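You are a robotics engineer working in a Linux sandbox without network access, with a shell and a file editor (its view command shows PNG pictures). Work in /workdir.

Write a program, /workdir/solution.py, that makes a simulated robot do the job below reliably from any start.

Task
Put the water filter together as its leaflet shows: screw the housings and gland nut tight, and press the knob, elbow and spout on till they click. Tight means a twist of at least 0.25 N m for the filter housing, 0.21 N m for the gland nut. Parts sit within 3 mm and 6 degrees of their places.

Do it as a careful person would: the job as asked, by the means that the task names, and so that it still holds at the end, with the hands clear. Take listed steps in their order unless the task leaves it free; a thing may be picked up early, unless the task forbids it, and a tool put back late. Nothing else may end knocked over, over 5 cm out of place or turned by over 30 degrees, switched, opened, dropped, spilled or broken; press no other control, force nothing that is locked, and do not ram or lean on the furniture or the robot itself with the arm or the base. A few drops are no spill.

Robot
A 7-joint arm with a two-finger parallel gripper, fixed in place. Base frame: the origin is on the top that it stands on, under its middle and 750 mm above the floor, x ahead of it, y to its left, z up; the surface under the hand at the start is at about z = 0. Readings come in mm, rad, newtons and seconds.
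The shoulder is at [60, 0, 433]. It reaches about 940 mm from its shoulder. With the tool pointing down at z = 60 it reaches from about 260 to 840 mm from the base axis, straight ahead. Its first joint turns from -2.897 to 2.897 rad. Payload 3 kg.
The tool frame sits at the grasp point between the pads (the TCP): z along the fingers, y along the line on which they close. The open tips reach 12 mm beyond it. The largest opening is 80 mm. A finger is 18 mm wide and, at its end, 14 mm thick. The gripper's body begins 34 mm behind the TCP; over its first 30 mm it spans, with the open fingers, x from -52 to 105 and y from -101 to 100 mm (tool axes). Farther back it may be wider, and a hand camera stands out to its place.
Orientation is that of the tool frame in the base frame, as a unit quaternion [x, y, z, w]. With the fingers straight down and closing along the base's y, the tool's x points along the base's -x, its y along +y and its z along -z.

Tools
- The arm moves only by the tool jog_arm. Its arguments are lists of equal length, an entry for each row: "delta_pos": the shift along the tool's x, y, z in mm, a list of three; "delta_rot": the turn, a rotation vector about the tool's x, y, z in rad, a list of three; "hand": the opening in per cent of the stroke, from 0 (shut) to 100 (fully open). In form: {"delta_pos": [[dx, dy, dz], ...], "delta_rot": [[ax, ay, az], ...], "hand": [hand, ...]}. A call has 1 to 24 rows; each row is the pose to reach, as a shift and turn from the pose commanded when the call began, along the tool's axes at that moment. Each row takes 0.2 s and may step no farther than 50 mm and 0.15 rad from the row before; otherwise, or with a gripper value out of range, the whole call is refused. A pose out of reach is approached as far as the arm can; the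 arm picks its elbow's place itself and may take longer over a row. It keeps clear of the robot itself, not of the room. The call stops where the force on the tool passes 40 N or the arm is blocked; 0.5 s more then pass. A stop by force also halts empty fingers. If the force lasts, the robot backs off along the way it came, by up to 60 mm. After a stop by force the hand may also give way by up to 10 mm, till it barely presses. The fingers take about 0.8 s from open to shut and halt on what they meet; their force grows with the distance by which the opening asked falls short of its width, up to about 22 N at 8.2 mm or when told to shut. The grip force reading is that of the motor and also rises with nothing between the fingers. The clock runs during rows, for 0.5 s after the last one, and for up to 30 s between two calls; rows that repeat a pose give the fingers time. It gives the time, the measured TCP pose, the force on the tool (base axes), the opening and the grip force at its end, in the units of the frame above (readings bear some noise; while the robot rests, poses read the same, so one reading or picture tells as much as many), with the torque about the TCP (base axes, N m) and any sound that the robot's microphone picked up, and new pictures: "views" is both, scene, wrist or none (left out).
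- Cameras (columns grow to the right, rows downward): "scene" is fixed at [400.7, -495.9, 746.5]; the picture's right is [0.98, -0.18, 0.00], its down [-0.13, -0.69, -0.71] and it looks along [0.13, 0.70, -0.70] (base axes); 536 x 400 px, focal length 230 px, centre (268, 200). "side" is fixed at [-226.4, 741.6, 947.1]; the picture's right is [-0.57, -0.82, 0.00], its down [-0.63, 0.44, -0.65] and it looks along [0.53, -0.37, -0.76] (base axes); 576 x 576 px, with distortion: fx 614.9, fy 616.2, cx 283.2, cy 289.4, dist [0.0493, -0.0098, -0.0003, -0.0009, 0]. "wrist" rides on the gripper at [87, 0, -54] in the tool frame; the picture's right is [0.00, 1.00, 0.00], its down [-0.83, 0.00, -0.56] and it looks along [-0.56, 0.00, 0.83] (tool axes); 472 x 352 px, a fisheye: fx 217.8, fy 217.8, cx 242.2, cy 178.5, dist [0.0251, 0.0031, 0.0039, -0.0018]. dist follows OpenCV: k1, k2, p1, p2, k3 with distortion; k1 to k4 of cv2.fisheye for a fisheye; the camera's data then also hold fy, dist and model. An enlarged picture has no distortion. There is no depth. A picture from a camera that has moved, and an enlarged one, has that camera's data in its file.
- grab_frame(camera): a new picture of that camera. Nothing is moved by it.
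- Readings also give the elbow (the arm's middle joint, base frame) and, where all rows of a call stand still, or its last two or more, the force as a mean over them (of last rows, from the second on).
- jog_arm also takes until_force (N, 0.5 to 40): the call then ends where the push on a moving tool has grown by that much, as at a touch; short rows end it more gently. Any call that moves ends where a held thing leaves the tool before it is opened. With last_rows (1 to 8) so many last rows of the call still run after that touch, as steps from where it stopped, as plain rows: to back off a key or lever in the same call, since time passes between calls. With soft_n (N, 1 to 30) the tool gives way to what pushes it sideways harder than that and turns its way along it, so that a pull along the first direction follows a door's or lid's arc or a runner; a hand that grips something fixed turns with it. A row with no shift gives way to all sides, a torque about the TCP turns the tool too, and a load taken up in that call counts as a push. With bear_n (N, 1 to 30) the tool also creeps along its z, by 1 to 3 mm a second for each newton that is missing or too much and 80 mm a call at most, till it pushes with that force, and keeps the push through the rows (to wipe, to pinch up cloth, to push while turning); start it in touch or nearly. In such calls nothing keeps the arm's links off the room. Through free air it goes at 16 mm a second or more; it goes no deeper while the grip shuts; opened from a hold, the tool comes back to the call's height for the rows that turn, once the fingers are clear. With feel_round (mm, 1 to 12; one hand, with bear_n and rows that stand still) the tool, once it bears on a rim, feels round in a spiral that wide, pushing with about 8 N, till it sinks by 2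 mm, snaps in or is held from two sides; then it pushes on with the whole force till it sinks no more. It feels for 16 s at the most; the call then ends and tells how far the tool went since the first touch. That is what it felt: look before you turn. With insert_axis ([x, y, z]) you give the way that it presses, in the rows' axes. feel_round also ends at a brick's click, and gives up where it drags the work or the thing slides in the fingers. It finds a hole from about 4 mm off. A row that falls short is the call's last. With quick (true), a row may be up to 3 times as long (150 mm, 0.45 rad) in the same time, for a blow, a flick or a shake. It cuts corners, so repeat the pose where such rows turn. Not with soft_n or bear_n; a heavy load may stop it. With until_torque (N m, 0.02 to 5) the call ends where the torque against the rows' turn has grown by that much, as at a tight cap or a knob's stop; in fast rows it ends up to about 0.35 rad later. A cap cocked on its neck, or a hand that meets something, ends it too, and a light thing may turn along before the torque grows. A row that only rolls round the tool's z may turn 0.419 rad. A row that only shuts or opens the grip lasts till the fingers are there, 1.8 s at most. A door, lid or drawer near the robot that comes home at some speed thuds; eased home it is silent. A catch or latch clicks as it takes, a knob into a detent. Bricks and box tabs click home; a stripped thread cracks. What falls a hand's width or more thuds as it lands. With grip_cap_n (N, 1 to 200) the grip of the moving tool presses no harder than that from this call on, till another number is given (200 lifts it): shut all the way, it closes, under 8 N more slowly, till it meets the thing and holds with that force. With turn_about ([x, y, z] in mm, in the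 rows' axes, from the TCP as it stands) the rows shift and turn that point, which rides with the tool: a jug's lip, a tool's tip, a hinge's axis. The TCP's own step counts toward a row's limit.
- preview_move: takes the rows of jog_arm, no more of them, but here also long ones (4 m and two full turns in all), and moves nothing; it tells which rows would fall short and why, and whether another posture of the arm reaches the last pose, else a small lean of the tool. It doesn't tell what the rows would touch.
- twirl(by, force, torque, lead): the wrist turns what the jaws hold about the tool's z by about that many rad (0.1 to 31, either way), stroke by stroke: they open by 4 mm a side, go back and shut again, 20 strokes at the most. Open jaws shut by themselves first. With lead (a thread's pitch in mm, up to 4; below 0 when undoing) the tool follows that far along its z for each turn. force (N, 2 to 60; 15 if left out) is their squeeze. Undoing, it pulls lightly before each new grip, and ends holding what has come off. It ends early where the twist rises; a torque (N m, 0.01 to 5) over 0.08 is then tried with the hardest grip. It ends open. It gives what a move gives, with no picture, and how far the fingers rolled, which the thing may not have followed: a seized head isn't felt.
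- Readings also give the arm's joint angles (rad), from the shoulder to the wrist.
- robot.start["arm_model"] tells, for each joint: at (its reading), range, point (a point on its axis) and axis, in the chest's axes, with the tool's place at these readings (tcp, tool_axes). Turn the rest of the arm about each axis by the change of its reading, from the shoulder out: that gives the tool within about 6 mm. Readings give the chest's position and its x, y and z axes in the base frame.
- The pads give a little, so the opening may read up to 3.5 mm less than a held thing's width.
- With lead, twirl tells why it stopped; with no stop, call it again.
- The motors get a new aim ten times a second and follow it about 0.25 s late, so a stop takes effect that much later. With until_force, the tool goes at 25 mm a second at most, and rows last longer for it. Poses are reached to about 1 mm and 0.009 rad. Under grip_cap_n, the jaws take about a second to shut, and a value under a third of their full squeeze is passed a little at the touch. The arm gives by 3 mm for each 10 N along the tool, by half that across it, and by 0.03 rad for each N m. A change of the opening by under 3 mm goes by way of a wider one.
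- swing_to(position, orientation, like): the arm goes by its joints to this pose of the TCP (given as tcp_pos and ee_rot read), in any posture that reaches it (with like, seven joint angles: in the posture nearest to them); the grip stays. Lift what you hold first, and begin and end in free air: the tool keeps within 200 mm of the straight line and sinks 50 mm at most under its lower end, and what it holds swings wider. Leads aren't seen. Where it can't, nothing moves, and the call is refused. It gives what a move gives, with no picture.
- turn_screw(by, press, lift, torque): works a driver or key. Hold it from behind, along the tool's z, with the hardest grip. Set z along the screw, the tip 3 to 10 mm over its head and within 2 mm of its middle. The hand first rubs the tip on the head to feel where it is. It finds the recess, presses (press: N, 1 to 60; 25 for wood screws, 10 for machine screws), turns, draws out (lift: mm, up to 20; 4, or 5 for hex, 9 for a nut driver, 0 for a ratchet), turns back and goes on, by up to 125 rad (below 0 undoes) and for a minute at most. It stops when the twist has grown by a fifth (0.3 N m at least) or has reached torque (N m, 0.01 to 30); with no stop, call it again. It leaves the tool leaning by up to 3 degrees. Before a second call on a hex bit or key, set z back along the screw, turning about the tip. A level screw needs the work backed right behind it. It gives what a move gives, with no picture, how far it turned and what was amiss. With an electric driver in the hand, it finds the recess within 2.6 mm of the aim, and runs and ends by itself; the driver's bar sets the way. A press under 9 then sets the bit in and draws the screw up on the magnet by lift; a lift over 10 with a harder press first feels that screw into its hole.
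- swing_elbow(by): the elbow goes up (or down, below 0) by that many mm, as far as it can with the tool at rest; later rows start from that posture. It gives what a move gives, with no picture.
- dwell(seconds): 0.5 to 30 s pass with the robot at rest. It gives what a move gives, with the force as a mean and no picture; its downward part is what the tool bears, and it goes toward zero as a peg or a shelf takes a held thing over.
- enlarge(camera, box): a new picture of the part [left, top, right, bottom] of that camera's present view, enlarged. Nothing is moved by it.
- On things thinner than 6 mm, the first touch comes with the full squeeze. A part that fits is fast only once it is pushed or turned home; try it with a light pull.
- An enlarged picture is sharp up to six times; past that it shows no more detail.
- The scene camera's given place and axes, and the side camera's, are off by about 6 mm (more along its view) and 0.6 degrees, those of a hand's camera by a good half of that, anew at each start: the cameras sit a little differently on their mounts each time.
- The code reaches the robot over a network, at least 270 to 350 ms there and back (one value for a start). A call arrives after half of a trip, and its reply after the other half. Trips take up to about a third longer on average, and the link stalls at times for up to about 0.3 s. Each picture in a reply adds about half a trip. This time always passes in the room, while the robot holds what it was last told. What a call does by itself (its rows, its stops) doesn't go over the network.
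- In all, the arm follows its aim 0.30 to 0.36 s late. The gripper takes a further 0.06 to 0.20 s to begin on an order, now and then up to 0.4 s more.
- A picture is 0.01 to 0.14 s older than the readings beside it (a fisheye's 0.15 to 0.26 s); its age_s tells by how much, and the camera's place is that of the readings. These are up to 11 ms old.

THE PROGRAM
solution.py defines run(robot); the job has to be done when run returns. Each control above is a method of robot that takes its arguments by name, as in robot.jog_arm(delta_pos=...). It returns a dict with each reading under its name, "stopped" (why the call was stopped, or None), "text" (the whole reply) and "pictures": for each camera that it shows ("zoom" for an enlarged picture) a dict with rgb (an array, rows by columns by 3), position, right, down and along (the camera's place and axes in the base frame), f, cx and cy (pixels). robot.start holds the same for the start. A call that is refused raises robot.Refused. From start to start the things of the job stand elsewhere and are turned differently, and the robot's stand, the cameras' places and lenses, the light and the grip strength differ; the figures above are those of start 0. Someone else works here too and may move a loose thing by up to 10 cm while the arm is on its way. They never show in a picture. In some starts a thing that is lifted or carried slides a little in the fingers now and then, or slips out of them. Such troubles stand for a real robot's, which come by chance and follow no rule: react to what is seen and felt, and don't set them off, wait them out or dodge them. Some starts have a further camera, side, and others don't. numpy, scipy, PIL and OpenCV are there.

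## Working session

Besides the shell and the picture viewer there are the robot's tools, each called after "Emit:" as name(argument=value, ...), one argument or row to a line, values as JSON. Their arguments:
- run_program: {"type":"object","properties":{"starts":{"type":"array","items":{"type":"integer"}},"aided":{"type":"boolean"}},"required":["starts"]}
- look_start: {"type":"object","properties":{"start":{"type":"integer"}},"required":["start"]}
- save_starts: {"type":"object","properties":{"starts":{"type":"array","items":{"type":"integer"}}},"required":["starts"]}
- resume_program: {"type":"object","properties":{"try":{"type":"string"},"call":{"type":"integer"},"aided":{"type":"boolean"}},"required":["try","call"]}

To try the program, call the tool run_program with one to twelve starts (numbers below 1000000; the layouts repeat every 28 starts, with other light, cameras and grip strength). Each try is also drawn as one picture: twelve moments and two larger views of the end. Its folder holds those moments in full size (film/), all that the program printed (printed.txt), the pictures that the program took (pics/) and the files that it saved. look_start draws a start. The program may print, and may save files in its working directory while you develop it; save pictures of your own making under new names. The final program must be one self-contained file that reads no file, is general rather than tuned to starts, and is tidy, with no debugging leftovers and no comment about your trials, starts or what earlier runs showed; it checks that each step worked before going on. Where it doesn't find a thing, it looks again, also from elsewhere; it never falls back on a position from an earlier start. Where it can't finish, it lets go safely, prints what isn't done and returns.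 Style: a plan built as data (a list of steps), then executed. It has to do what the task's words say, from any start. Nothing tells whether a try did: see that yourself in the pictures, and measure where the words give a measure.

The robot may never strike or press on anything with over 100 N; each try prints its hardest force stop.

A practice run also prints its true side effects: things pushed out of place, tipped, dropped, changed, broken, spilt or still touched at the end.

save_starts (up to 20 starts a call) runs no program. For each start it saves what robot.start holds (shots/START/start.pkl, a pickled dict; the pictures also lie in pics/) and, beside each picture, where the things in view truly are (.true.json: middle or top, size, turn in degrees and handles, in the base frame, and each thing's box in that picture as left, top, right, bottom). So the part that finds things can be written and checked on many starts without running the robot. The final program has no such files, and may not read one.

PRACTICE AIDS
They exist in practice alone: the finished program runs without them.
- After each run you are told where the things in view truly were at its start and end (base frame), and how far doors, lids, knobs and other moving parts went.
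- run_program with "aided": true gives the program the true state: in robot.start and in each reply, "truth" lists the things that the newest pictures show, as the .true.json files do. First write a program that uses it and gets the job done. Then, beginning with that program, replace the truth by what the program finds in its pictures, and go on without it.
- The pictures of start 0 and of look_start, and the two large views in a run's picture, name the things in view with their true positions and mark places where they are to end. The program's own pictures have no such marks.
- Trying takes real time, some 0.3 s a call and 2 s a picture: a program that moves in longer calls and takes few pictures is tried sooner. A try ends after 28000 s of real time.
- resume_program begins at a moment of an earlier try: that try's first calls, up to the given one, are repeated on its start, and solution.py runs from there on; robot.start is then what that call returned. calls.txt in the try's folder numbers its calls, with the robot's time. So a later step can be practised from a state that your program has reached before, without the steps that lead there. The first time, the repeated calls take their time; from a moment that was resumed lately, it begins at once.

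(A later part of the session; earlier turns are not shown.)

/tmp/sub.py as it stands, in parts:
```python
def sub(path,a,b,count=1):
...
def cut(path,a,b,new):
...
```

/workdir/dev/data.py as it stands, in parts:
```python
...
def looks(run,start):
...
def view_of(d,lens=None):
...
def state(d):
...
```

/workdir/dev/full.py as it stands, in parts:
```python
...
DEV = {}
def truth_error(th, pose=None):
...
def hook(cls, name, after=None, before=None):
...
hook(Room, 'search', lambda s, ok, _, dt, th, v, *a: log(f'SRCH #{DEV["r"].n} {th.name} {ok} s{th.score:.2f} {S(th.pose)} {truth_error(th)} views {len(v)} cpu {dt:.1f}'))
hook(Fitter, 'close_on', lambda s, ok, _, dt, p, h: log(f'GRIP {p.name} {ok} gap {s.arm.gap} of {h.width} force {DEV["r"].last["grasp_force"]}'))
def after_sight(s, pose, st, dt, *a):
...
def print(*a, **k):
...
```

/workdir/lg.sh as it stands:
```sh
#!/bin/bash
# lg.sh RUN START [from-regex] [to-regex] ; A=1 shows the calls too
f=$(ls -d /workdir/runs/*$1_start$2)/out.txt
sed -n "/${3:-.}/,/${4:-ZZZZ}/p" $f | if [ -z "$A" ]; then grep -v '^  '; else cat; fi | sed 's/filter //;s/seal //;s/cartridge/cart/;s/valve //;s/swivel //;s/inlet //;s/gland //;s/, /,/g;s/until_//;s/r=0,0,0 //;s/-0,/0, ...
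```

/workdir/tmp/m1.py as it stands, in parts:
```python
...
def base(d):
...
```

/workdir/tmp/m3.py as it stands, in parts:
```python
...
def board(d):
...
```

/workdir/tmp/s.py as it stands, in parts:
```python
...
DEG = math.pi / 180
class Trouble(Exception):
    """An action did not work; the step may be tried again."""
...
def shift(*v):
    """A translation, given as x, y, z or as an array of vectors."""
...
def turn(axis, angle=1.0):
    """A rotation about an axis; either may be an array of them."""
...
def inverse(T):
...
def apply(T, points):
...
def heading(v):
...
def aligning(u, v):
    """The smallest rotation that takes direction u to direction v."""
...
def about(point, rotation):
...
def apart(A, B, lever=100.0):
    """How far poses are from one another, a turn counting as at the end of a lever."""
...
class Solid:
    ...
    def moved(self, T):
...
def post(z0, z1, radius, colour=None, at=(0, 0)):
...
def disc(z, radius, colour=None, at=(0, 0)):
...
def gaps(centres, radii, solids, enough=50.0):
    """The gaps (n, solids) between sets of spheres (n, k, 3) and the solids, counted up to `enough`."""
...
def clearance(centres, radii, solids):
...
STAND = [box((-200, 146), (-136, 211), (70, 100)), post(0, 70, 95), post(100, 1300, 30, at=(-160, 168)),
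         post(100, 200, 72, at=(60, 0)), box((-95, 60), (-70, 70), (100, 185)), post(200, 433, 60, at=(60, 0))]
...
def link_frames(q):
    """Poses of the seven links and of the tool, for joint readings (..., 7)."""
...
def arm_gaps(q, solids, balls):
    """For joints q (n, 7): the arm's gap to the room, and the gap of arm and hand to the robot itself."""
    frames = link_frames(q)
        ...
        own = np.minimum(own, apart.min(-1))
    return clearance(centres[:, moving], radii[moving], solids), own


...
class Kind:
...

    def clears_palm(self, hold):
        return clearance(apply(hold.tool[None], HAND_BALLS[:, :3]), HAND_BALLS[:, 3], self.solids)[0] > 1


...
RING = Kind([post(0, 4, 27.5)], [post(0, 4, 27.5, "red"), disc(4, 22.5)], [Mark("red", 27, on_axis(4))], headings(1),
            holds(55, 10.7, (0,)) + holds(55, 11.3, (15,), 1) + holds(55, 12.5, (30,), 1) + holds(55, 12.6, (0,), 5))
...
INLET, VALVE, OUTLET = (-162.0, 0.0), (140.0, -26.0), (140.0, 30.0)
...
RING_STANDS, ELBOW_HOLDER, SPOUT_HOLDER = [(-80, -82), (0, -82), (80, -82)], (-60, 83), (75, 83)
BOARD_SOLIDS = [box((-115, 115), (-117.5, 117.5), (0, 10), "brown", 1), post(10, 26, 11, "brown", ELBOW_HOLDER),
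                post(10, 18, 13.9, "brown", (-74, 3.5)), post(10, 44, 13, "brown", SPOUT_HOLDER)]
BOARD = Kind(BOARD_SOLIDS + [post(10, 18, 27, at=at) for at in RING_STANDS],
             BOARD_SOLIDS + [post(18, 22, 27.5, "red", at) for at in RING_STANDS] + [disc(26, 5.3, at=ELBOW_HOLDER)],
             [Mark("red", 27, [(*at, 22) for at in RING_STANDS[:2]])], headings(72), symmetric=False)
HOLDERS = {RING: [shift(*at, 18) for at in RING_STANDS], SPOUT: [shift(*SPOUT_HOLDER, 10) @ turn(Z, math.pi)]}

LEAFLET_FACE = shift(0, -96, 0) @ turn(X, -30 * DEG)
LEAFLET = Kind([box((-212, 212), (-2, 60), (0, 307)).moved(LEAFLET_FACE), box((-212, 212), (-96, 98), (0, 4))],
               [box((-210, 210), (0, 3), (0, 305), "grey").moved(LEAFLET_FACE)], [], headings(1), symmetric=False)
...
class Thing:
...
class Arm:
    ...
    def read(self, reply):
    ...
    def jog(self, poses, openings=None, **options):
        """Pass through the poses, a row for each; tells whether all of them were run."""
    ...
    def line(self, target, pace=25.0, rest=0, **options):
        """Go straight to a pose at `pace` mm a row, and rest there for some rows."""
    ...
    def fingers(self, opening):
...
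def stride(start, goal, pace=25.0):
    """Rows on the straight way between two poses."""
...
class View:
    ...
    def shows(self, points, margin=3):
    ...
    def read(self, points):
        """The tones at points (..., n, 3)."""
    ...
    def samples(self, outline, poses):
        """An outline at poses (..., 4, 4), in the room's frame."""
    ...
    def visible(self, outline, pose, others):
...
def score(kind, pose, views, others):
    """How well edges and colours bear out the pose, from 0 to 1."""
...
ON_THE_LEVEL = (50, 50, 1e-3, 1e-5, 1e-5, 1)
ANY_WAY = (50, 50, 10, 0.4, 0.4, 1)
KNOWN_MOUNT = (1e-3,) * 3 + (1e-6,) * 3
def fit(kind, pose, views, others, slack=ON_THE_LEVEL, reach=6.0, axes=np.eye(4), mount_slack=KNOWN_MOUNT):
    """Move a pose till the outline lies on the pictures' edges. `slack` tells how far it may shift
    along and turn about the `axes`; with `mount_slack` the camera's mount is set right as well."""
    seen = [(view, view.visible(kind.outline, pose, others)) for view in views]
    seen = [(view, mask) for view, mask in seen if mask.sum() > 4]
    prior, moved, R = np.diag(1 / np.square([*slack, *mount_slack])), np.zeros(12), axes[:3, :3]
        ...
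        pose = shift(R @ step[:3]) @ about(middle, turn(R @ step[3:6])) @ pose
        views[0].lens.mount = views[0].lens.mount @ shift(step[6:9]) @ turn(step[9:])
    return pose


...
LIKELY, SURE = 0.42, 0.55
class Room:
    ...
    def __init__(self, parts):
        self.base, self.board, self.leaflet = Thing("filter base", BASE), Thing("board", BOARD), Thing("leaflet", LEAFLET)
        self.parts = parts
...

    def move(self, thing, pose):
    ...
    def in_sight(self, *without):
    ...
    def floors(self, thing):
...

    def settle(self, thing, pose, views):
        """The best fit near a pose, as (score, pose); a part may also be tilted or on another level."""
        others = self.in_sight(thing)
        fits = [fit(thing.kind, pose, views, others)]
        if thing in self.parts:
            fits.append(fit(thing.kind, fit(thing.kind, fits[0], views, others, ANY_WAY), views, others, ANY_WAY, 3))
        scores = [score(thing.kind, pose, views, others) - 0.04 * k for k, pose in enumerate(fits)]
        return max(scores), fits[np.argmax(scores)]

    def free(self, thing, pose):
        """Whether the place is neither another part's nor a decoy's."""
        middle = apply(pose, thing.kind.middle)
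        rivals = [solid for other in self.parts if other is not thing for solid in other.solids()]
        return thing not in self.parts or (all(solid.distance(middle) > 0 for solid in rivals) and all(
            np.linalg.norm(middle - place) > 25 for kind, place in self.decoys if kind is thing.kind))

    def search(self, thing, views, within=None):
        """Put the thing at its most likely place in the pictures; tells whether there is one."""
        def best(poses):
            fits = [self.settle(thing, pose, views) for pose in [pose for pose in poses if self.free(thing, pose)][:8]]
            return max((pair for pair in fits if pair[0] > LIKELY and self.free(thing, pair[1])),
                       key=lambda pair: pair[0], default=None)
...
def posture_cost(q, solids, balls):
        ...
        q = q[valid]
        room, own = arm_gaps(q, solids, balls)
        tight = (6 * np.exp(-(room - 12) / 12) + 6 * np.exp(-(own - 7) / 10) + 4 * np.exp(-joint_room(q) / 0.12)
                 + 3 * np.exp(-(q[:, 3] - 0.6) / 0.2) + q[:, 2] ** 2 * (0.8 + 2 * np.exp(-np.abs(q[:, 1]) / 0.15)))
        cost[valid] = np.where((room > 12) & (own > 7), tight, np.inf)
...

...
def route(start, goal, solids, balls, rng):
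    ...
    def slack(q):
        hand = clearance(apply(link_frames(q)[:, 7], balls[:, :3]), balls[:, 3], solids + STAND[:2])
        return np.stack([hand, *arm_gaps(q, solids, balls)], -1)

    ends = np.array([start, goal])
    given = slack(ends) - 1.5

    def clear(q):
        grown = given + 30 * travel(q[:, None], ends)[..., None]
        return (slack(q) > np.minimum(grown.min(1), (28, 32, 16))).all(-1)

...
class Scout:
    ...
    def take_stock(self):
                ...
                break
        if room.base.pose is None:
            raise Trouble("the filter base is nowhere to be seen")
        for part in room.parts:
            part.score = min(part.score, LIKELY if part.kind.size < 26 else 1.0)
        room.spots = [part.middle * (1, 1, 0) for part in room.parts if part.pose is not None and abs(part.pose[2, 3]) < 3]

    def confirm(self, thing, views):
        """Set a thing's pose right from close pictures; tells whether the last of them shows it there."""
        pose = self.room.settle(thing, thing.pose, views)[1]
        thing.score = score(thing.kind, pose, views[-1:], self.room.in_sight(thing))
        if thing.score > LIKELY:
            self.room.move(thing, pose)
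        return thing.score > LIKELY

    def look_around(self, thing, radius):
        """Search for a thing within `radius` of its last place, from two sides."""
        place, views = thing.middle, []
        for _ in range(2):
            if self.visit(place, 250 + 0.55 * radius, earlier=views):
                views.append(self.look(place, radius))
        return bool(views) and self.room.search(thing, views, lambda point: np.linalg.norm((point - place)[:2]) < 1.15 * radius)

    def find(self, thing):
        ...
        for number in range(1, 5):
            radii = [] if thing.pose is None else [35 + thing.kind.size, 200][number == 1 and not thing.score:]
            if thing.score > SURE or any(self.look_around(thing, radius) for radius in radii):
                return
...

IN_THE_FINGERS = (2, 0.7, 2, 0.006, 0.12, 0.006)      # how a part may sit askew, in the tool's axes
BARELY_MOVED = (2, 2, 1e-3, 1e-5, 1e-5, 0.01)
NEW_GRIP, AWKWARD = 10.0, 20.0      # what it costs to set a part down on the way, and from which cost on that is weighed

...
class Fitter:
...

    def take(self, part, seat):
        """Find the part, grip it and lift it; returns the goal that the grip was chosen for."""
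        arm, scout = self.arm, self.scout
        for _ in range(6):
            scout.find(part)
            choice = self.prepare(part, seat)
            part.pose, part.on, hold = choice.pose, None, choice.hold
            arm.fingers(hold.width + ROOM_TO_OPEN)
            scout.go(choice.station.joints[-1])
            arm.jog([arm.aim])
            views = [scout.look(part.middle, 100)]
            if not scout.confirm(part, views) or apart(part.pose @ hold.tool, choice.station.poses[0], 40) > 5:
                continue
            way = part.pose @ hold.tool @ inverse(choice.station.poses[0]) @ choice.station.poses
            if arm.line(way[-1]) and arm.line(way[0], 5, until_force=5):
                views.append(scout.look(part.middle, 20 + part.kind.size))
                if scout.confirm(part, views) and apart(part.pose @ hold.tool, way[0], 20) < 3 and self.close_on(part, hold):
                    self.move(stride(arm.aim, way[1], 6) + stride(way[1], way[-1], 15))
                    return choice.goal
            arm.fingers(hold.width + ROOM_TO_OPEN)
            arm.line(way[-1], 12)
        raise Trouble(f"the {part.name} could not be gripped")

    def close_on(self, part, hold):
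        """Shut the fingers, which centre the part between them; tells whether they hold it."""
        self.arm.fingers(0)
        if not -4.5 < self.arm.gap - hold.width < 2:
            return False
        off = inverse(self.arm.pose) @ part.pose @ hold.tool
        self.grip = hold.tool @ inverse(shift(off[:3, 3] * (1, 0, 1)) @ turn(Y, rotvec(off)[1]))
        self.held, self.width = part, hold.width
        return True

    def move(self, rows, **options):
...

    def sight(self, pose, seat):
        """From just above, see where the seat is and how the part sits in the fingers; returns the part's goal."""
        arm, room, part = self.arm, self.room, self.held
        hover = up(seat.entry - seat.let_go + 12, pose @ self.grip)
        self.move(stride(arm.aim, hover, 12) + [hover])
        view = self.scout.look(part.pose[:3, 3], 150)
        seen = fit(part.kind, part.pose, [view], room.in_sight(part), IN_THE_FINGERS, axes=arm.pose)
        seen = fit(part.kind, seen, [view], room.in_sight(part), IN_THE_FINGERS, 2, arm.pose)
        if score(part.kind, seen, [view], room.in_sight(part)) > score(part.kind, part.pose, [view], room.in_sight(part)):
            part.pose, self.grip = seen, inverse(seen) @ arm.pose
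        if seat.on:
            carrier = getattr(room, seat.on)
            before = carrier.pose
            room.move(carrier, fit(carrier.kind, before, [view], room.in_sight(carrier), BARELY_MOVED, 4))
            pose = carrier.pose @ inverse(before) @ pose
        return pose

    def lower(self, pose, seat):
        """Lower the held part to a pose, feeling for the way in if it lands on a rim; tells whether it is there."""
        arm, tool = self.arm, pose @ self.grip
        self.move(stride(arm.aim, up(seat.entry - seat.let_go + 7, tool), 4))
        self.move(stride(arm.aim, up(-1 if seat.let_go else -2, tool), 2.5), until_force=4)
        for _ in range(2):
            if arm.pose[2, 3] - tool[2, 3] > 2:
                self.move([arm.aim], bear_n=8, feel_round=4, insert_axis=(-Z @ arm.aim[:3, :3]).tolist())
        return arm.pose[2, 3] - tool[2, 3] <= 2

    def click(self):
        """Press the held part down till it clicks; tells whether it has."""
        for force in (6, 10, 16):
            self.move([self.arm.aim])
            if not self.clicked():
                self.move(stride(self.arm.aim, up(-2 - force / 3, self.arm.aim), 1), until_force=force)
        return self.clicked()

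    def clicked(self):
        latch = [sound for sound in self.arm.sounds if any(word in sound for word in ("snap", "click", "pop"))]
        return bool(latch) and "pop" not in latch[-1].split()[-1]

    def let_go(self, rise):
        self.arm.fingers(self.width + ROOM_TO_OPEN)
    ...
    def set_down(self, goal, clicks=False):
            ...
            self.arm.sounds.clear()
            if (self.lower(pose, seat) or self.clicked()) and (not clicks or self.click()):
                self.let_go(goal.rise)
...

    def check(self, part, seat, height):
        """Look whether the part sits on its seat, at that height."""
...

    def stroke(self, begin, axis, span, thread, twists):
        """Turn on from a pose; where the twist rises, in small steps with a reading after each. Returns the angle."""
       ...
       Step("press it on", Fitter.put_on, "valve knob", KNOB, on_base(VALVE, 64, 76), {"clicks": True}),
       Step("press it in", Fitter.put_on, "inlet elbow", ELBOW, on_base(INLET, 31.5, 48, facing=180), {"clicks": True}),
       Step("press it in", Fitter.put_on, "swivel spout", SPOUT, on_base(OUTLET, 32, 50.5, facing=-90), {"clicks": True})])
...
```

```bash
cd /workdir && A=1 ./lg.sh 029 27 '  #517' '  #533' | cut -c1-170;  A=1 ./lg.sh 029 27 '  #551' '  #561' | cut -c1-200; A=1 ./lg.sh 029 27 '  #583' '  #587' | cut -c1-300; A=1 ./lg.sh 029 27 'STEP valve knob' 'STEP inlet' | tail -14 | cut -c1-200
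```

```text
  #583 jog_a n=1 d=0,0,0 h=0.0 > t1668 p 44.5,-506.6,123.6 F -0.6,-0.1,0.2 M 0.02,-0.01,0.03 g 8.9  
GRIP spout True gap 8.9 of 10 force 29.6
  #584 jog_a n=9 d=-15.3,0.1,-73.4 r=0,0,-0 h=0.0 > t1671 p 44.4,-504.6,197.2 F 0.1,-0.3,0.7 M -0.01,0.02,-0.03 g 8.9  
PRINT spout: the swivel spout could not be carried to its place
  #585 jog_a n=5 d=15,3.1,0.6 r=-0.008,0.206,0.034 h=0.0 > t1676 p 31.8,-512.6,195.4 F 0.1,0.1,-0.3 M -0.01,-0.02,-0.01 g 8.9  
  #586 jog_a n=3 d=0,0,14 r=0,0,-0 h=0.0 > t1677 p 31.8,-512.5,181.5 F 0.8,0.3,-0.6 M 0,0.02,0.01 g 8.9  
SIGHT #587 spout foot moved [0. 0. 0.] turned [0. 0. 0.] err [11.3,10.4,-7.3] tilt 13 (before err [11.3,10.4,-7.3] tilt 13) base moved [0. 0.] goal (31.5,-517.0,10.0 y47 t0.0)
  #588 jog_a n=2 d=-0.9,-1.1,5 r=0,0,-0.009 h=0.0 > t1679 p 33.1,-513.4,176.2 F 0.7,-0.6,-0.4 M -0.03,-0.02,0.02 g 8.9  
  #589 jog_a n=18 d=-0.1,0,43 r=0,0,0 h=0.0 force=4 > t1684 p 34,-515,133.9 F 0.3,-0.3,-0.7 M 0.01,-0.01,0 g 8.9  
LOWER spout True dz -0.9 err [11.3,11.0,-8.0] tilt 13
  #590 jog_a n=1 d=0,0,0 h=23.0 > t1686 p 33.9,-514.9,133.7 F 0.5,-0.2,-0.2 M 0.03,0.04,-0.01 g 22.8  ['heard: thud']
MOVED #590 spout [43.0,-505.0,93.0] -> [163.0,-519.0,17.0] tilt 90 tcp [  34. -515.  134.]
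  #591 jog_a n=7 d=0.1,0,-60 h=23.0 > t1688 p 33.1,-514.4,192.7 F 0.3,-0.6,-0.2 M 0,0.04,0.01 g 22.8  
MOVED #591 spout [163.0,-519.0,17.0] -> [162.0,-520.0,12.0] tilt 90 tcp [  33. -514.  193.]
  #592 jog_a n=1 d=0,0,0 h=35.8 > t1690 p 33.1,-514.4,192.6 F -0.1,-0.9,0.6 M -0.03,0.04,0.04 g 35.9  
  #593 jog_a n=1 d=0,0,0 h=35.8 > t1691 p 33.1,-514.4,192.6 F 0.4,0.1,0.1 M 0,-0.02,0.05 g 35.9  
PREP spout at (31.5,-517.0,10.0 y47 t0.0) err [-108.3,26.6,74.0] tilt 90 cost 7 lean 0 w10 to base cpu 0
  #594 jog_a n=1 d=0,0,0 h=23.0 > t1692 p 33.1,-514.4,192.6 F 0.4,0.7,-0.3 M 0,0,-0.01 g 22.8  
  #595 swing  > t1694 p 32.5,-516,209.8 F -0.2,0.3,0.7 M 0.03,0.02,-0.03 g 22.8  
  #596 jog_a n=1 d=0,0,0 h=23.0 > t1695 p 32.3,-516.1,209.7 F 0.1,-0.5,-0.5 M -0.01,0.03,-0.06 g 22.8  
CONF #597 spout False s0.00 moved 0.0 (31.5,-517.0,10.0 y47 t0.0) err [-108.3,26.6,74.0] tilt 90
  #598 swing  > t1698 p 99.9,-497.6,352.2 F 0.1,0.1,-0.7 M 0.03,-0.02,0.02 g 22.8  
  #599 jog_a n=1 d=0,0,0 h=23.0 > t1699 p 99.9,-497.8,352.2 F 0.7,0.1,0.1 M 0,0.03,-0.02 g 22.8  
  #601 swing  > t1704 p -21.4,-418.8,334.9 F -0.5,-0.3,-0.7 M -0.02,0.01,-0.03 g 22.8  
  #602 jog_a n=1 d=0,0,0 h=23.0 > t1705 p -21.4,-418.9,335 F 0.3,-0.4,-0.8 M 0,-0.01,0.03 g 22.8  
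SRCH #603 spout True s0.51 (55.9,-557.6,15.0 y-37 t90.0) err [-34.4,3.5,3.0] tilt 90 views 2 cpu 0.9
PREP spout at (55.9,-557.6,15.0 y-37 t90.0) err [-34.4,3.5,3.0] tilt 90 cost 33 lean 65 w10 to board cpu 0
  #604 jog_a n=1 d=0,0,0 h=23.0 > t1708 p -21.4,-418.9,335 F -0.3,-0.1,-0.4 M 0.03,0,-0.02 g 22.8  
  #605 swing  > t1711 p 101,-497.3,100.2 F 0,-1.1,-0.7 M 0.01,-0.01,-0.02 g 22.8  
  #606 jog_a n=1 d=0,0,-0 h=23.0 > t1712 p 101,-497.4,100.4 F -0.1,0.7,-0.5 M -0.02,0.02,-0.03 g 22.8  
CONF #607 spout True s0.60 moved 4.8 (55.2,-554.5,18.5 y-39 t100.0) err [-33.3,2.2,-1.5] tilt 90
PRINT spout: the hand cannot get at the swivel spout
  #608 jog_a n=1 d=0,0,-0 h=35.8 > t1718 p 101,-497.4,100.3 F 0.3,-0.5,0.4 M -0.01,0.02,-0.03 g 36.1  
  #609 jog_a n=8 d=-37.9,0,-81.3 h=35.8 > t1721 p 102.3,-498.2,190.8 F -0.3,0.4,-0.7 M 0.04,-0.01,0 g 36.1  
  #610 swing  > t1723 p 122.9,-514.7,243.6 F 0,-0.4,0.3 M 0.02,0.02,0.01 g 36.1  
  #611 swing  > t1725 p 203.6,-443.3,258.8 F 0,-0.5,1 M -0.01,-0.01,0.02 g 36.1  
  #612 jog_a n=1 d=0,0,0 h=35.8 > t1726 p 203.5,-443.5,258.8 F -0.8,-0.2,-0.2 M -0.01,0.01,0.01 g 36.1  
  #614 swing  > t1730 p -1.5,-588.2,237 F 0.2,0.3,0.3 M -0.01,0,-0.02 g 36.1  
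  #615 jog_a n=1 d=0,0,0 h=35.8 > t1731 p -1.2,-588.1,236.9 F -0.9,0.8,0.9 M 0.01,-0.02,-0.05 g 36.1  
SRCH #616 spout True s0.55 (156.6,-603.9,16.2 y165 t95.7) err [-17.9,-2.2,3.9] tilt 90 views 2 cpu 1.0
PRINT spout: the hand cannot get at the swivel spout
  #617 jog_a n=1 d=0,0,0 h=49.1 > t1738 p -1.2,-588.1,236.8 F 0.3,-0.2,0.2 M -0.02,-0.02,0 g 48.9  
  #618 jog_a n=1 d=0,0,0 h=49.1 > t1739 p -1.2,-588.1,236.8 F 0.4,-0.6,-0.3 M -0.03,-0.02,-0.04 g 48.9  
  #619 swing  > t1741 p 14.5,-592.8,241.9 F 0.8,0.7,0.2 M 0.05,0.01,0.03 g 48.9  
  #620 jog_a n=1 d=0,0,0 h=49.1 > t1742 p 14.2,-592.8,241.9 F -0.2,0,-0.3 M -0.01,0.03,0 g 48.9  
  #622 swing  > t1745 p 218.7,-447.3,264.3 F -1.1,0.2,0.4 M 0.01,0,-0.03 g 48.9  
  #623 jog_a n=1 d=0,0,0 h=49.1 > t1746 p 218.5,-447.5,264.3 F 1.3,-0.5,0.5 M -0.01,0.01,0.03 g 48.9  
SRCH #624 spout True s0.61 (159.5,-603.9,16.2 y166 t95.7) err [-16.9,-2.5,3.9] tilt 90 views 2 cpu 1.0
PRINT spout: the hand cannot get at the swivel spout
  #625 jog_a n=1 d=0,0,0 h=61.9 > t1753 p 218.5,-447.5,264.3 F -0.9,0,-0.7 M -0.04,0.03,0.01 g 62.2  
  #626 jog_a n=1 d=0,0,0 h=61.9 > t1754 p 218.5,-447.5,264.3 F -0.1,-0.9,0.4 M 0.02,0,-0.03 g 62.2  
PRINT Stopped: the hand cannot get at the spout
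PRINT Not done: spout,press it in
END t1754 cpu 98
FINAL ring [64.4  0.3 34. ] 0 340
FINAL white cart [-99.6  -0.4  91. ] 0 281
FINAL ring [-99.6  -0.4  34. ] 0 340
FINAL black cart [-18.3  -0.   91. ] 0 155
FINAL ring [-18.3  -0.   34. ] 0 330
FINAL orange cart [63.7 -0.4 91. ] 0 202
FINAL spindle [140.  -26.1  54. ] 0 125
FINAL housing [63.7 -0.4 96. ] 0 128
FINAL housing [-99.6  -0.4  96. ] 0 96
FINAL housing [-17.6  -0.7  96. ] 0 119
FINAL nut [140.  -26.1  46. ] 0 13
FINAL knob [140.  -26.1  73. ] 0 127
FINAL spout [312.1 215.   12. ] 90 148
FINAL elbow [-170.3   -0.1   52. ] 0 1
FINAL water leaflet [ 23.8 274.2 133. ] 0 359
FINAL parts board [327.6  34.6  22. ] 0 4
  #449 jog_a n=1 d=24.3,-1.4,5.9 r=0.036,0.051,-0.019 h=0.0 > t1333 p 109.9,-230.8,141.7 F -0.6,1,-0.6 M -0.03,0.02,-0.01 g 26.4  
  #450 jog_a n=4 d=0,0,36 r=0,0,-0 h=0.0 > t1335 p 110.4,-229,105 F 0.3,-0.5,0.4 M 0,0.04,0.01 g 26.4  
SIGHT #451 knob foot moved [ 0.1  0.3 -0.1] turned [0.  2.3 0. ] err [0.6,-0.2,-0.6] tilt 0 (before err [0.4,0.1,-0.7] tilt 0) base moved [0.9 1.3] goal (112.0,-228.0,64.0 y-115 t0.0)
  #452 jog_a n=2 d=2,0.1,5.1 r=0,-0.04,-0 h=0.0 > t1337 p 111.8,-227.3,99.3 F -0.2,-0.6,-0.1 M 0,-0.01,-0.01 g 26.4  
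  #453 jog_a n=9 d=0.8,0,20.9 r=0,0,-0 h=0.0 force=4 > t1339 p 111,-227.3,92.3 F 1.2,-0.6,0.1 M -0.04,-0.06,0.01 g 26.4 row 5: TOUCH 
  #454 jog_a n=1 d=0,0,0 h=0.0 bear_n=8 feel_round=4 insert_axis=0.04,0,1 > t1343 p 112.2,-227.4,80.5 F -0.8,-0.7,0.8 M 0.06,-0.04,-0.01 g 26.4 row 1: it sank and bears again,or is held from
LOWER knob True dz -0.1 err [0.3,0.1,-0.1] tilt 1
  #455 jog_a n=1 d=0,0,-0 h=0.0 > t1345 p 112.2,-227.4,80.5 F 0.8,-1.1,-0.6 M 0.05,-0.03,-0.01 g 26.4  
  #456 jog_a n=1 d=0,0,-0 h=0.0 > t1346 p 112.2,-227.4,80.5 F 0,-0.4,0.8 M 0.06,-0.01,-0.03 g 26.4  
  #457 jog_a n=1 d=0,0,-0 h=0.0 > t1347 p 112.2,-227.4,80.5 F 0.3,0.1,-0.3 M 0.03,-0.02,-0.03 g 26.4  
  #458 jog_a n=1 d=0,0,-0 h=41.0 > t1349 p 112.2,-227.4,80.4 F 0.1,0.3,-0.4 M -0.03,-0.03,0.01 g 41.2  
  #459 jog_a n=7 d=-1.9,0.1,-60 h=41.0 > t1351 p 110.8,-226.9,140.1 F -0.1,0.6,-0.9 M 0.04,0.04,0.02 g 41.2  
CONF #460 knob True s0.86 moved 0.2 (112.3,-228.1,64.0 y-135 t0.0) err [0.3,-0.1,0.0] tilt 0
STEP elbow #460 t1351 cpu 43
```

```bash
cd /workdir && cat > calls.sh <<'EOF'
#!/bin/bash
# calls.sh RUN START FROM TO : log lines between two call numbers (Q=1 keeps joints)
f=$(ls -d /workdir/runs/*$1_start$2)/out.txt
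awk -v a=$3 -v b=$4 '/^  #/{n=substr($1,2)+0} n>=a&&n<=b' $f | sed 's/filter //;s/seal //;s/cartridge/cart/;s/valve //;s/swivel //;s/inlet //;s/gland //;s/, /,/g;s/until_//;s/-0,/0,/g;s/r=0,0,-\?0 //;s/jog_a //' | if [ -z "$Q" ]; then sed 's/ q [-0-9.,]*//'; else cat; fi | cut -c1-${W:-200}
EOF
chmod +x calls.sh; ./calls.sh 029 27 523 531; ./calls.sh 029 27 552 558; W=330 ./calls.sh 029 27 454 454
```

```text
  #523 n=8 d=-11.2,-8.7,10.9 r=-0.438,-0.004,0.629 h=0.0 > t1540 p 127.4,-410.7,102.5 F 0.2,-0.3,-0.3 M -0.01,-0.02,0.03 g 32.3  
  #524 n=4 d=-18.3,0,26.3 h=0.0 > t1542 p 127.7,-409.9,70.1 F -0.1,1.4,0.6 M -0.01,0,0 g 32.3  
SIGHT #525 elbow foot moved [-1.  -0.2  0.2] turned [-0.1 -0.8  0. ] err [-0.5,-1.0,-0.5] tilt 0 (before err [-1.0,-0.9,0.2] tilt 0) base moved [0. 0.] goal (123.6,-419.5,10.0 y106 t0.0)
  #526 n=2 d=-2.5,1.9,3.6 r=0.007,0.013,-0.008 h=0.0 > t1544 p 127.4,-409.5,66.1 F -0.3,0.3,-0.3 M 0.01,0.03,-0.01 g 32.3  
  #527 n=10 d=-14.5,0.1,20.3 h=0.0 force=4 > t1546 p 126.8,-409.3,57.4 F 0.1,-0.2,-0.7 M 0.02,-0.03,0.02 g 32.3 row 6: TOUCH 
  #528 n=1 d=0,0,0 h=0.0 bear_n=8 feel_round=4 insert_axis=-0.58,0,0.81 > t1565 p 130.1,-403.7,41.6 F -5.7,3.2,10.9 M -0.09,0.06,-0.08 g 32.3  ['the tool went since the first touch: [2.9,5.2,-0.3]']
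MOVED #528 spout [52.0,-493.0,86.0] -> [59.0,-491.0,86.0] tilt 1 tcp [ 130. -404.   42.]
LOWER elbow True dz -0.9 err [-0.4,0.3,-0.9] tilt 2
  #529 n=1 d=0,0,-0 h=46.0 > t1567 p 130.1,-403.6,41.6 F -0.6,-0.2,-0.6 M 0.02,-0.02,0.01 g 46.4  
  #530 n=6 d=35.2,-0.3,-48.6 h=46.0 > t1569 p 130.6,-403.7,98.6 F 0.1,-0.2,-0.6 M -0.01,0.01,-0.04 g 46.4  
PRINT elbow: no grip on the inlet elbow suits its seat
  #531 n=1 d=0,0,0 h=59.4 > t1571 p 130.7,-403.7,98.5 F -0.5,-0.2,-0.2 M -0.04,-0.03,-0.02 g 59.4  
  #552 n=2 d=2.6,-0.1,5 r=0.004,0.016,0.002 h=0.0 > t1618 p 343.7,-29.6,88.4 F 1.2,0.1,1 M 0.02,0.01,-0.01 g 15.3  
  #553 n=11 d=10.5,0.1,23.3 h=0.0 force=4 > t1620 p 343.7,-30.8,80.1 F -0.2,-0.5,0.1 M 0.06,0.02,0.02 g 15.3 row 6: TOUCH 
  #554 n=1 d=0,0,0 h=0.0 bear_n=8 feel_round=4 insert_axis=0.41,0,0.91 > t1623 p 343.9,-30.6,65.2 F -0.3,-0.2,0 M -0.02,0,-0.02 g 15.3 row 1: it sank and bears again,or is held from two sides; the com
LOWER elbow True dz 1.5 err [-0.0,0.2,1.0] tilt 0
  #555 n=1 d=0,0,0 h=0.0 > t1624 p 343.9,-30.6,65.2 F 0.3,-1,-0.2 M -0.02,0,0.02 g 15.3  
  #556 n=1 d=0,0,0 h=0.0 > t1625 p 343.9,-30.6,65.2 F 0.4,-0.6,0.8 M 0,-0.02,-0.01 g 15.3  
  #557 n=1 d=0,0,0 h=0.0 > t1627 p 343.9,-30.6,65.2 F 0.1,-1.1,0 M -0.05,-0.04,0.08 g 15.3  
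  #558 n=1 d=0,0,0 h=29.0 > t1628 p 343.9,-30.6,65.2 F 0.6,0.3,0 M 0.03,-0.04,-0.02 g 28.9  
  #454 n=1 d=0,0,0 h=0.0 bear_n=8 feel_round=4 insert_axis=0.04,0,1 > t1343 p 112.2,-227.4,80.5 F -0.8,-0.7,0.8 M 0.06,-0.04,-0.01 g 26.4 row 1: it sank and bears again,or is held from two sides; the commanded pose is now the measured one ['the tool went since the first touch: [1.2,-0.3,-11.6]','heard: snap']
LOWER knob True dz -0.1 err [0.3,0.1,-0.1] tilt 1
```

```bash
cd /workdir && python3 - <<'EOF'
import sys; sys.path.insert(0,'dev')
from sub import *
# --- fit keeps the spin of a round thing
P='src/45_vision.py'
sub(P,"    seen = [(view, view.visible(kind.outline, pose, others)) for view in views]\n","    start, seen = pose, [(view, view.visible(kind.outline, pose, others)) for view in views]\n")
sub(P,'''turn(step[9:])
    return pose
''','''turn(step[9:])
    return shift(pose[:3, 3] - start[:3, 3]) @ about(start[:3, 3], aligning(start[:3, 2], pose[:3, 2])) @ start if kind.symmetric else pose
''')
sub(P,"ANY_WAY = (","NEARBY = (4, 4, 1e-3, 1e-5, 1e-5, 0.02)\nANY_WAY = (")
# --- kinds
P='src/30_parts.py'
sub(P,'''    def clears_palm(''','''    def loaded(self, riders):
        """The same with other things on it, given as (kind, pose)."""
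        return replace(self, shape=self.shape + [solid.moved(pose) for kind, pose in riders for solid in kind.shape])

    def clears_palm(''')
sub(P,'''             BOARD_SOLIDS + [post(18, 22, 27.5, "red", at) for at in RING_STANDS] + [disc(26, 5.3, at=ELBOW_HOLDER)],
''','''             BOARD_SOLIDS + [disc(26, 5.3, at=ELBOW_HOLDER)],
''')
sub(P,"\nLEAFLET_FACE =","FULL_BOARD = BOARD.loaded([(RING, pose) for pose in HOLDERS[RING]])\n\nLEAFLET_FACE =")
# --- room
P='src/47_room.py'
sub(P,'Thing("board", BOARD)','Thing("board", FULL_BOARD)')
cut(P,'    def settle(','    def free(','''    def settle(self, thing, pose, views):
        """The best fit near a pose, as (score, pose); a part that is seen from two sides may also prove to be tilted."""
        kind, others = thing.kind, self.in_sight(thing)
        fits = [fit(kind, pose, views, others)]
        if thing in self.parts and sum(view.shows(apply(pose, kind.middle)) for view in views) > 1:
            tilted = fit(kind, fit(kind, fits[0], views, others, ANY_WAY), views, others, ANY_WAY, 3)
            gap = clearance(apply(tilted[None], kind.balls[:, :3]), kind.balls[:, 3], self.floors(thing))[0]
            fits += [tilted] * int(-3 < gap < 4)
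        scores = [score(kind, pose, views, others) - 0.04 * k for k, pose in enumerate(fits)]
        return max(scores), fits[np.argmax(scores)]

    def locate(self, carrier, views):
        """Set right the pose of the base or the board, going by it and by all that is on it."""
        riders = [part for part in self.parts if part.on is carrier]
        kind = carrier.kind.loaded([(part.kind, inverse(carrier.pose) @ part.pose) for part in riders])
        others = self.in_sight(carrier, *riders)
        pose = fit(kind, fit(kind, carrier.pose, views, others, NEARBY), views, others, NEARBY, 2.5)
        carrier.score = score(kind, pose, views, others)
        self.move(carrier, pose)

''')
# --- routes keep a margin to each solid
P='src/20_kinematics.py'
sub(P,"the arm's gap to the room, and","the arm's gaps to the solids, and")
sub(P,"return clearance(centres[:, moving], radii[moving], solids), own","return gaps(centres[:, moving], radii[moving], solids), own")
P='src/50_planner.py'
sub(P,"        room, own = arm_gaps(q, solids, balls)\n","        room, own = arm_gaps(q, solids, balls)\n        room = room.min(-1)\n")
sub(P,'''        hand = clearance(apply(link_frames(q)[:, 7], balls[:, :3]), balls[:, 3], solids + STAND[:2])
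        return np.stack([hand, *arm_gaps(q, solids, balls)], -1)
''','''        hand = gaps(apply(link_frames(q)[:, 7], balls[:, :3]), balls[:, 3], solids + STAND[:2])
        return np.column_stack([hand, *arm_gaps(q, solids, balls)])
''')
sub(P,'''    given = slack(ends) - 1.5
''','''    given = slack(ends) - 1.5
    wanted = np.append(np.full(given.shape[1] - 1, 28), 16)
''')
sub(P,"np.minimum(grown.min(1), (28, 32, 16))","np.minimum(grown.min(1), wanted)")
# --- scout
P='src/60_scout.py'
sub(P,'''        for part in room.parts:
            part.score''','''        room.board.kind = BOARD
        for part in room.parts:
            part.score''')
sub(P,'''        if room.base.pose is None:
            raise Trouble("the filter base is nowhere to be seen")
''','''        for thing in (room.base, room.board):
            if thing.pose is None:
                raise Trouble(f"the {thing.name} is nowhere to be seen")
''')
cut(P,'    def confirm(','    def look_around(','''    def confirm(self, thing, views):
        """Set a thing's place right from close pictures; tells whether the last of them shows it there."""
        others = self.room.in_sight(thing)
        pose = fit(thing.kind, thing.pose, views, others)
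        thing.score = score(thing.kind, pose, views[-1:], others)
        if thing.score > LIKELY:
            thing.pose, thing.score = pose, 1.0
        return thing.score > LIKELY

    def blind_to(self, thing, view):
        """Whether too little of the thing is in view to judge by."""
        outline = thing.kind.outline
        return view.visible(outline, thing.pose, self.room.in_sight(thing)).sum() < 0.3 * view.samples(outline, thing.pose)[2].sum()

''')
sub(P,'''            radii = [] if thing.pose is None else [35 + thing.kind.size, 200][number == 1 and not thing.score:]
''','''            radii = [] if thing.pose is None else [35 + thing.kind.size, 200]
''')
# --- fitter
P='src/80_fitter.py'
cut(P,'BARELY_MOVED =','NEW_GRIP','')
cut(P,'    def take(','    def close_on(','''    def take(self, part, seat):
        """Find the part, grip it and lift it; returns the goal that the grip was chosen for."""
        arm, scout = self.arm, self.scout
        for _ in range(6):
            scout.find(part)
            choice = self.prepare(part, seat)
            part.pose, part.on, hold = choice.pose, None, choice.hold
            arm.fingers(hold.width + ROOM_TO_OPEN)
            scout.go(choice.station.joints[-1])
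            arm.jog([arm.aim])
            views = [scout.look(part.middle, 100)]
            if not scout.blind_to(part, views[0]) and not scout.confirm(part, views):
                continue
            way = part.pose @ inverse(choice.pose) @ choice.station.poses
            if apart(way[0], choice.station.poses[0], 40) > 5:
                continue
            if arm.line(way[-1]) and self.reach(way[0]):
                views.append(scout.look(part.middle, 20 + part.kind.size))
                in_place = scout.blind_to(part, views[1]) or scout.confirm(part, views)
                if in_place and apart(part.pose @ hold.tool, way[0], 20) < 3 and self.close_on(part, hold):
                    if self.move(stride(arm.aim, way[1], 5), until_force=12) and self.move(stride(way[1], way[-1], 15)):
                        return choice.goal
            self.held, part.score = None, 0.0
            arm.fingers(hold.width + ROOM_TO_OPEN)
            arm.line(way[-1], 12)
        raise Trouble(f"the {part.name} could not be gripped")

    def reach(self, tool):
        """Bring the open fingers down round a part; it will do if their tips touch just short of the pose."""
        arm = self.arm
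        return arm.line(tool, 5, until_force=5) or (apart(arm.pose, tool) < 3 and arm.line(up(0.6, arm.pose)))

''')
cut(P,'    def sight(','    def clicked(','''    def sight(self, pose, seat):
        """From just above, see where the seat is and whether the part has slid in the fingers; returns the part's goal."""
        arm, room, part = self.arm, self.room, self.held
        hover = up(seat.entry - seat.let_go + 14, pose @ self.grip)
        self.move(stride(arm.aim, hover, 12) + [hover])
        view, others = self.scout.look(part.pose[:3, 3], 150), room.in_sight(part)
        seen = fit(part.kind, part.pose, [view], others, IN_THE_FINGERS, 8, arm.pose)
        seen = fit(part.kind, seen, [view], others, IN_THE_FINGERS, 3, arm.pose)
        gain = score(part.kind, seen, [view], others) - score(part.kind, part.pose, [view], others)
        if gain > 0 and apart(seen, part.pose, 15) > 2.5:
            part.pose, self.grip = seen, inverse(seen) @ arm.pose
        if seat.on:
            carrier = getattr(room, seat.on)
            pose = inverse(carrier.pose) @ pose
            room.locate(carrier, [view])
            pose = carrier.pose @ pose
        return pose

    def lower(self, pose, seat):
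        """Lower the held part to a pose, feeling for the way in if it stays on a rim; tells whether it is there."""
        arm, tool = self.arm, pose @ self.grip
        end = up(-1 if seat.let_go else -3, tool)
        self.move(stride(arm.aim, up(seat.entry - seat.let_go + 9, tool), 4))
        for force, feel in ((4, False), (8, False), (5, True), (5, True)):
            if feel:
                self.move([arm.aim], bear_n=8, feel_round=4, insert_axis=(-Z @ arm.aim[:3, :3]).tolist())
                end = up(end[2, 3] - arm.aim[2, 3], arm.aim)
            if arm.pose[2, 3] - tool[2, 3] > 2.8 and not self.clicked():
                self.move(stride(arm.aim, end, 2.5), until_force=force)
            if arm.pose[2, 3] - tool[2, 3] <= 2.8 or self.clicked():
                return True
        return False

    def click(self):
        """Press the held part down till it clicks; tells whether it has."""
        for force in (6, 10, 16, None):
            self.move([self.arm.aim])
            if self.clicked() or not force:
                return self.clicked()
            self.move(stride(self.arm.aim, up(-2 - force / 3, self.arm.aim), 1), until_force=force)

''')
sub(P,"if (self.lower(pose, seat) or self.clicked()) and (not clicks or self.click()):","if self.lower(pose, seat) and (not clicks or self.click()):")
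cut(P,'    def check(','    def stroke(','''    def sits(self, part, place):
        """Whether the part's pose, as last seen, is the given one."""
        ends = np.outer((0, 2), part.kind.middle)
        return np.linalg.norm(apply(part.pose, ends) - apply(place, ends), axis=-1).max() < 3

    def put_on(self, part, seat, thread=None, clicks=False):
        """Put a part on its seat; one that screws on is left at the start of its thread."""
        room, scout = self.room, self.scout
        for _ in range(6):
            goal = self.take(part, seat)
            self.set_down(goal, clicks and goal.seat is seat)
            if goal.seat is seat:
                break
        else:
            raise Trouble(f"no grip on the {part.name} suits its seat")
        part.on, view = None, scout.look(part.middle, 150)
        room.locate(room.base, [view])
        part.pose = place = up(thread.length if thread else 0, room.base.pose @ seat.pose)
        if not clicks and not (scout.confirm(part, [view]) and self.sits(part, place)):
            if not (scout.look_around(part, 35 + part.kind.size) and self.sits(part, place)):
                raise Trouble(f"the {part.name} does not sit as it should")
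        part.pose, part.on = place, room.base

    def screw_on(self, part, seat, thread):
        """Put a part on its thread unless it is there, and turn it clockwise, stroke by stroke, till it is tight."""
        arm, room = self.arm, self.room
        if part.on is not room.base:
            self.put_on(part, seat, thread)
        strokes = choose_strokes(thread, room.base.pose @ seat.pose, room.obstacles(part), arm.joints)
        if not strokes:
            raise Trouble(f"there is no room to turn the {part.name}")
        hold, station, span = strokes
        opening, start = hold.width + 9, inverse(room.base.pose @ seat.pose) @ station.poses[6]
        height, twists, turned, looked = (inverse(room.base.pose @ seat.pose) @ part.pose)[2, 3], [], 0.0, 0.0
        arm.fingers(opening)
        self.scout.go(station.joints[-1])
        if not self.reach(up(height, station.poses[6])):
            raise Trouble(f"the fingers met something beside the {part.name}")
        while not is_tight(twists, thread):
            if turned > math.tau * (thread.length / thread.pitch + 1.5):
                raise Trouble(f"the {part.name} does not get tight")
            dragged = np.linalg.norm(arm.force[:2]) > 3 and turned > looked + 1.4
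            if dragged:
                arm.fingers(opening)
                room.locate(room.base, [self.scout.look(part.middle, 90)])
                looked = turned
            begin = part.pose @ start
            rows = [arm.aim] * (not dragged) + stride(arm.aim, begin) + [begin] * 3
            arm.jog(rows, [opening] * (len(rows) - 1) + [0])
            turned += self.stroke(begin, part.pose[:3, 3], span, thread, twists)
            part.pose = up(max(height - turned * thread.pitch / math.tau, 0), room.base.pose @ seat.pose)
        part.pose = room.base.pose @ seat.pose
        arm.fingers(opening)
        arm.line(up(LIFT, arm.aim), 12, rest=1)
        room.locate(room.base, [self.scout.look(part.middle, 150)])

''')
sub(P,"(2, 0.7, 2, 0.006, 0.12, 0.006)","(3, 0.7, 4, 0.006, 0.15, 0.006)")
sub('src/90_plan.py',"on_base(INLET, 31.5,","on_base(INLET, 32,")
sub('dev/full.py',"hook(Fitter, 'close_on'","""hook(Room, 'locate', lambda s, o, p0, dt, th, v: log(f'LOCA #{DEV["r"].n} {th.name} s{th.score:.2f} by {(th.pose[:2, 3] - p0[:2, 3]).round(1)} {(heading(th.pose[:3, 0]) - heading(p0[:3, 0])) / DEG:.2f} riders ' + ' '.join(truth_error(p)[4:-7] for p in s.parts if p.on is th and p.kind is RING)), lambda s, th, v: th.pose)
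hook(Fitter, 'stroke', lambda s, a, _, dt, b, ax, sp, th, tw: (DEV.update(turned=DEV.get('turned', 0) + a), is_tight(tw, th) and (log(f'TIGHT after {DEV.pop("turned") / math.tau:.2f} turns, twists {np.round(tw[-14:], 2).tolist()}'))))
hook(Fitter, 'close_on'""")
EOF
./build.sh dev/full.py; cat > tmp/t10.py <<'EOF'
# offline: locate() on the logged sight/check views, from displaced starts
import sys,re; sys.path.insert(0,'/workdir/dev')
from data import *
import s as S_; S_.log=lambda *a:None
S_.DEV['r']=type('R',(),dict(n=0,truth=None))
run,start=sys.argv[1:3]; L=looks(run,start); rng=np.random.default_rng(0)
txt=open(glob.glob(f'/workdir/runs/*{run}_start{start}/out.txt')[0]).read()
for n,d in L.items():
    if not d['step'] or np.linalg.norm((inverse(d['things'][0][1])@d['pose'])[1,3])>45 or d['pose'][2,3]>300 or abs((inverse(d['things'][0][1])@d['pose'])[0,3])>200: continue
    v=view_of(d); out=[]
    for k in range(4):
        room,by=state(d); room.board.kind=BOARD
        rings=[p for p in room.parts if p.kind is RING and p.on is room.base]
        if k: room.move(room.base,shift(*rng.normal(0,2.5,2),0)@room.base.pose@turn(Z,rng.normal(0,.01)))
        t0=time.time(); room.locate(room.base,[v]); c=apply(room.base.pose,apply(inverse(d['things'][0][1]),d['pose'][:3,3]))
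        out.append((c-d['pose'][:3,3])[:2])
    room.move(room.base,shift(30,30,0)@room.base.pose); sc=room.base.score; room.locate(room.base,[v])
    print(n,d['step'][-12:],'held' if d['held'] else '    ',f's{sc:.2f} wrong {room.base.score:.2f}',np.round(out,1).tolist(),f'{time.time()-t0:.1f}s')
EOF
python3 tmp/t10.py 029 12
```

```text
1775 solution.py
64 seal ring 1 held s0.40 wrong 0.17 [[-0.2, -0.3], [-0.2, -0.3], [-0.2, -0.3], [-0.2, -0.3]] 0.1s
69 seal ring 1      s0.58 wrong 0.15 [[0.4, -0.2], [0.5, -0.2], [0.5, -0.2], [0.5, -0.2]] 0.1s
82 seal ring 2 held s0.39 wrong 0.17 [[0.2, 0.2], [0.2, 0.2], [0.2, 0.2], [0.2, 0.2]] 0.1s
87 seal ring 2      s0.64 wrong 0.16 [[0.2, -0.5], [0.2, -0.5], [0.2, -0.5], [0.2, -0.5]] 0.1s
100 seal ring 3 held s0.37 wrong 0.18 [[-0.2, 0.3], [-0.3, 0.3], [-0.4, 0.4], [-0.3, 0.4]] 0.1s
105 seal ring 3      s0.60 wrong 0.20 [[-0.0, 0.2], [-0.1, 0.2], [-0.0, 0.2], [-0.0, 0.2]] 0.1s
117 te cartridge held s0.57 wrong 0.13 [[0.1, -1.0], [0.1, -1.0], [0.1, -1.0], [0.1, -1.0]] 0.1s
122 te cartridge      s0.57 wrong 0.13 [[0.1, -0.3], [0.1, -0.3], [0.1, -0.3], [0.1, -0.3]] 0.2s
135 ck cartridge held s0.55 wrong 0.15 [[0.2, -0.8], [0.3, -0.9], [0.3, -0.8], [0.3, -1.0]] 0.2s
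140 ck cartridge      s0.63 wrong 0.17 [[0.3, 0.1], [0.3, 0.1], [0.3, 0.1], [0.3, 0.1]] 0.2s
154 ge cartridge held s0.53 wrong 0.13 [[0.1, -0.9], [0.1, -0.9], [0.1, -0.9], [0.1, -0.9]] 0.2s
161 ge cartridge      s0.63 wrong 0.16 [[-0.2, 0.2], [-0.2, 0.2], [-0.2, 0.2], [-0.2, 0.2]] 0.2s
173 er housing 1 held s0.57 wrong 0.18 [[0.1, 1.1], [0.1, 1.1], [0.1, 1.1], [0.1, 1.1]] 0.2s
179 er housing 1      s0.63 wrong 0.16 [[-0.2, 0.0], [-0.2, 0.0], [-0.2, 0.0], [-0.2, 0.0]] 0.2s
214 er housing 1      s0.53 wrong 0.14 [[-0.3, -0.2], [-0.3, -0.2], [-0.3, -0.2], [-0.3, -0.2]] 0.2s
226 er housing 2 held s0.58 wrong 0.19 [[0.4, -0.1], [0.4, -0.1], [-0.6, -0.3], [0.4, -0.1]] 0.2s
232 er housing 2      s0.60 wrong 0.15 [[-0.3, -1.1], [-0.3, -1.1], [-0.3, -1.1], [-0.3, -1.1]] 0.3s
267 er housing 2      s0.32 wrong 0.15 [[-0.2, -0.8], [-0.2, -0.8], [-0.2, -0.8], [-3.6, 0.0]] 0.3s
279 er housing 3 held s0.52 wrong 0.11 [[0.4, -0.8], [0.4, -0.8], [0.4, -0.8], [0.4, -0.8]] 0.2s
285 er housing 3      s0.54 wrong 0.18 [[-0.6, 0.0], [-0.6, 0.0], [-0.6, -0.0], [-0.6, 0.0]] 0.3s
320 er housing 3      s0.45 wrong 0.18 [[0.6, 0.8], [0.6, 0.8], [0.6, 0.8], [0.6, 0.8]] 0.3s
363 alve spindle held s0.27 wrong 0.08 [[0.0, 0.9], [0.0, 0.9], [0.0, 0.9], [0.1, 0.9]] 0.3s
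369 alve spindle      s0.36 wrong 0.08 [[0.1, -0.1], [0.1, -0.1], [0.1, -0.1], [0.1, -0.1]] 0.3s
412 gland nut held s0.23 wrong 0.04 [[-0.1, 0.5], [-0.0, 0.5], [-0.1, 0.5], [-0.1, 0.5]] 0.3s
417 gland nut      s0.41 wrong 0.11 [[0.1, 0.1], [0.1, 0.1], [0.1, 0.2], [0.1, 0.1]] 0.3s
516 gland nut      s0.35 wrong 0.13 [[2.6, -3.2], [2.6, -3.2], [2.6, -3.2], [2.6, -3.2]] 0.3s
538 valve knob held s0.37 wrong 0.10 [[0.1, -0.0], [-4.7, -6.1], [-3.1, -11.4], [0.1, -0.0]] 0.3s
547 valve knob      s0.46 wrong 0.08 [[-0.3, 0.3], [-0.3, 0.3], [-0.3, 0.3], [-0.3, 0.3]] 0.3s
604 inlet elbow held s0.39 wrong 0.06 [[-0.4, -0.5], [-0.4, -0.5], [-0.4, -0.5], [-0.4, -0.5]] 0.3s
613 inlet elbow      s0.39 wrong 0.14 [[-0.2, 1.2], [-0.2, 1.2], [-0.2, 1.2], [-0.2, 1.1]] 0.3s
631 swivel spout held s0.33 wrong 0.12 [[-0.4, 0.8], [-0.4, 0.8], [-0.3, 0.8], [-0.4, 0.8]] 0.3s
642 swivel spout held s0.33 wrong 0.13 [[0.5, 0.3], [0.5, 0.3], [0.5, 0.3], [0.5, 0.3]] 0.3s
653 swivel spout held s0.33 wrong 0.12 [[0.5, 0.3], [0.5, 0.3], [0.5, 0.3], [0.5, 0.3]] 0.3s
```

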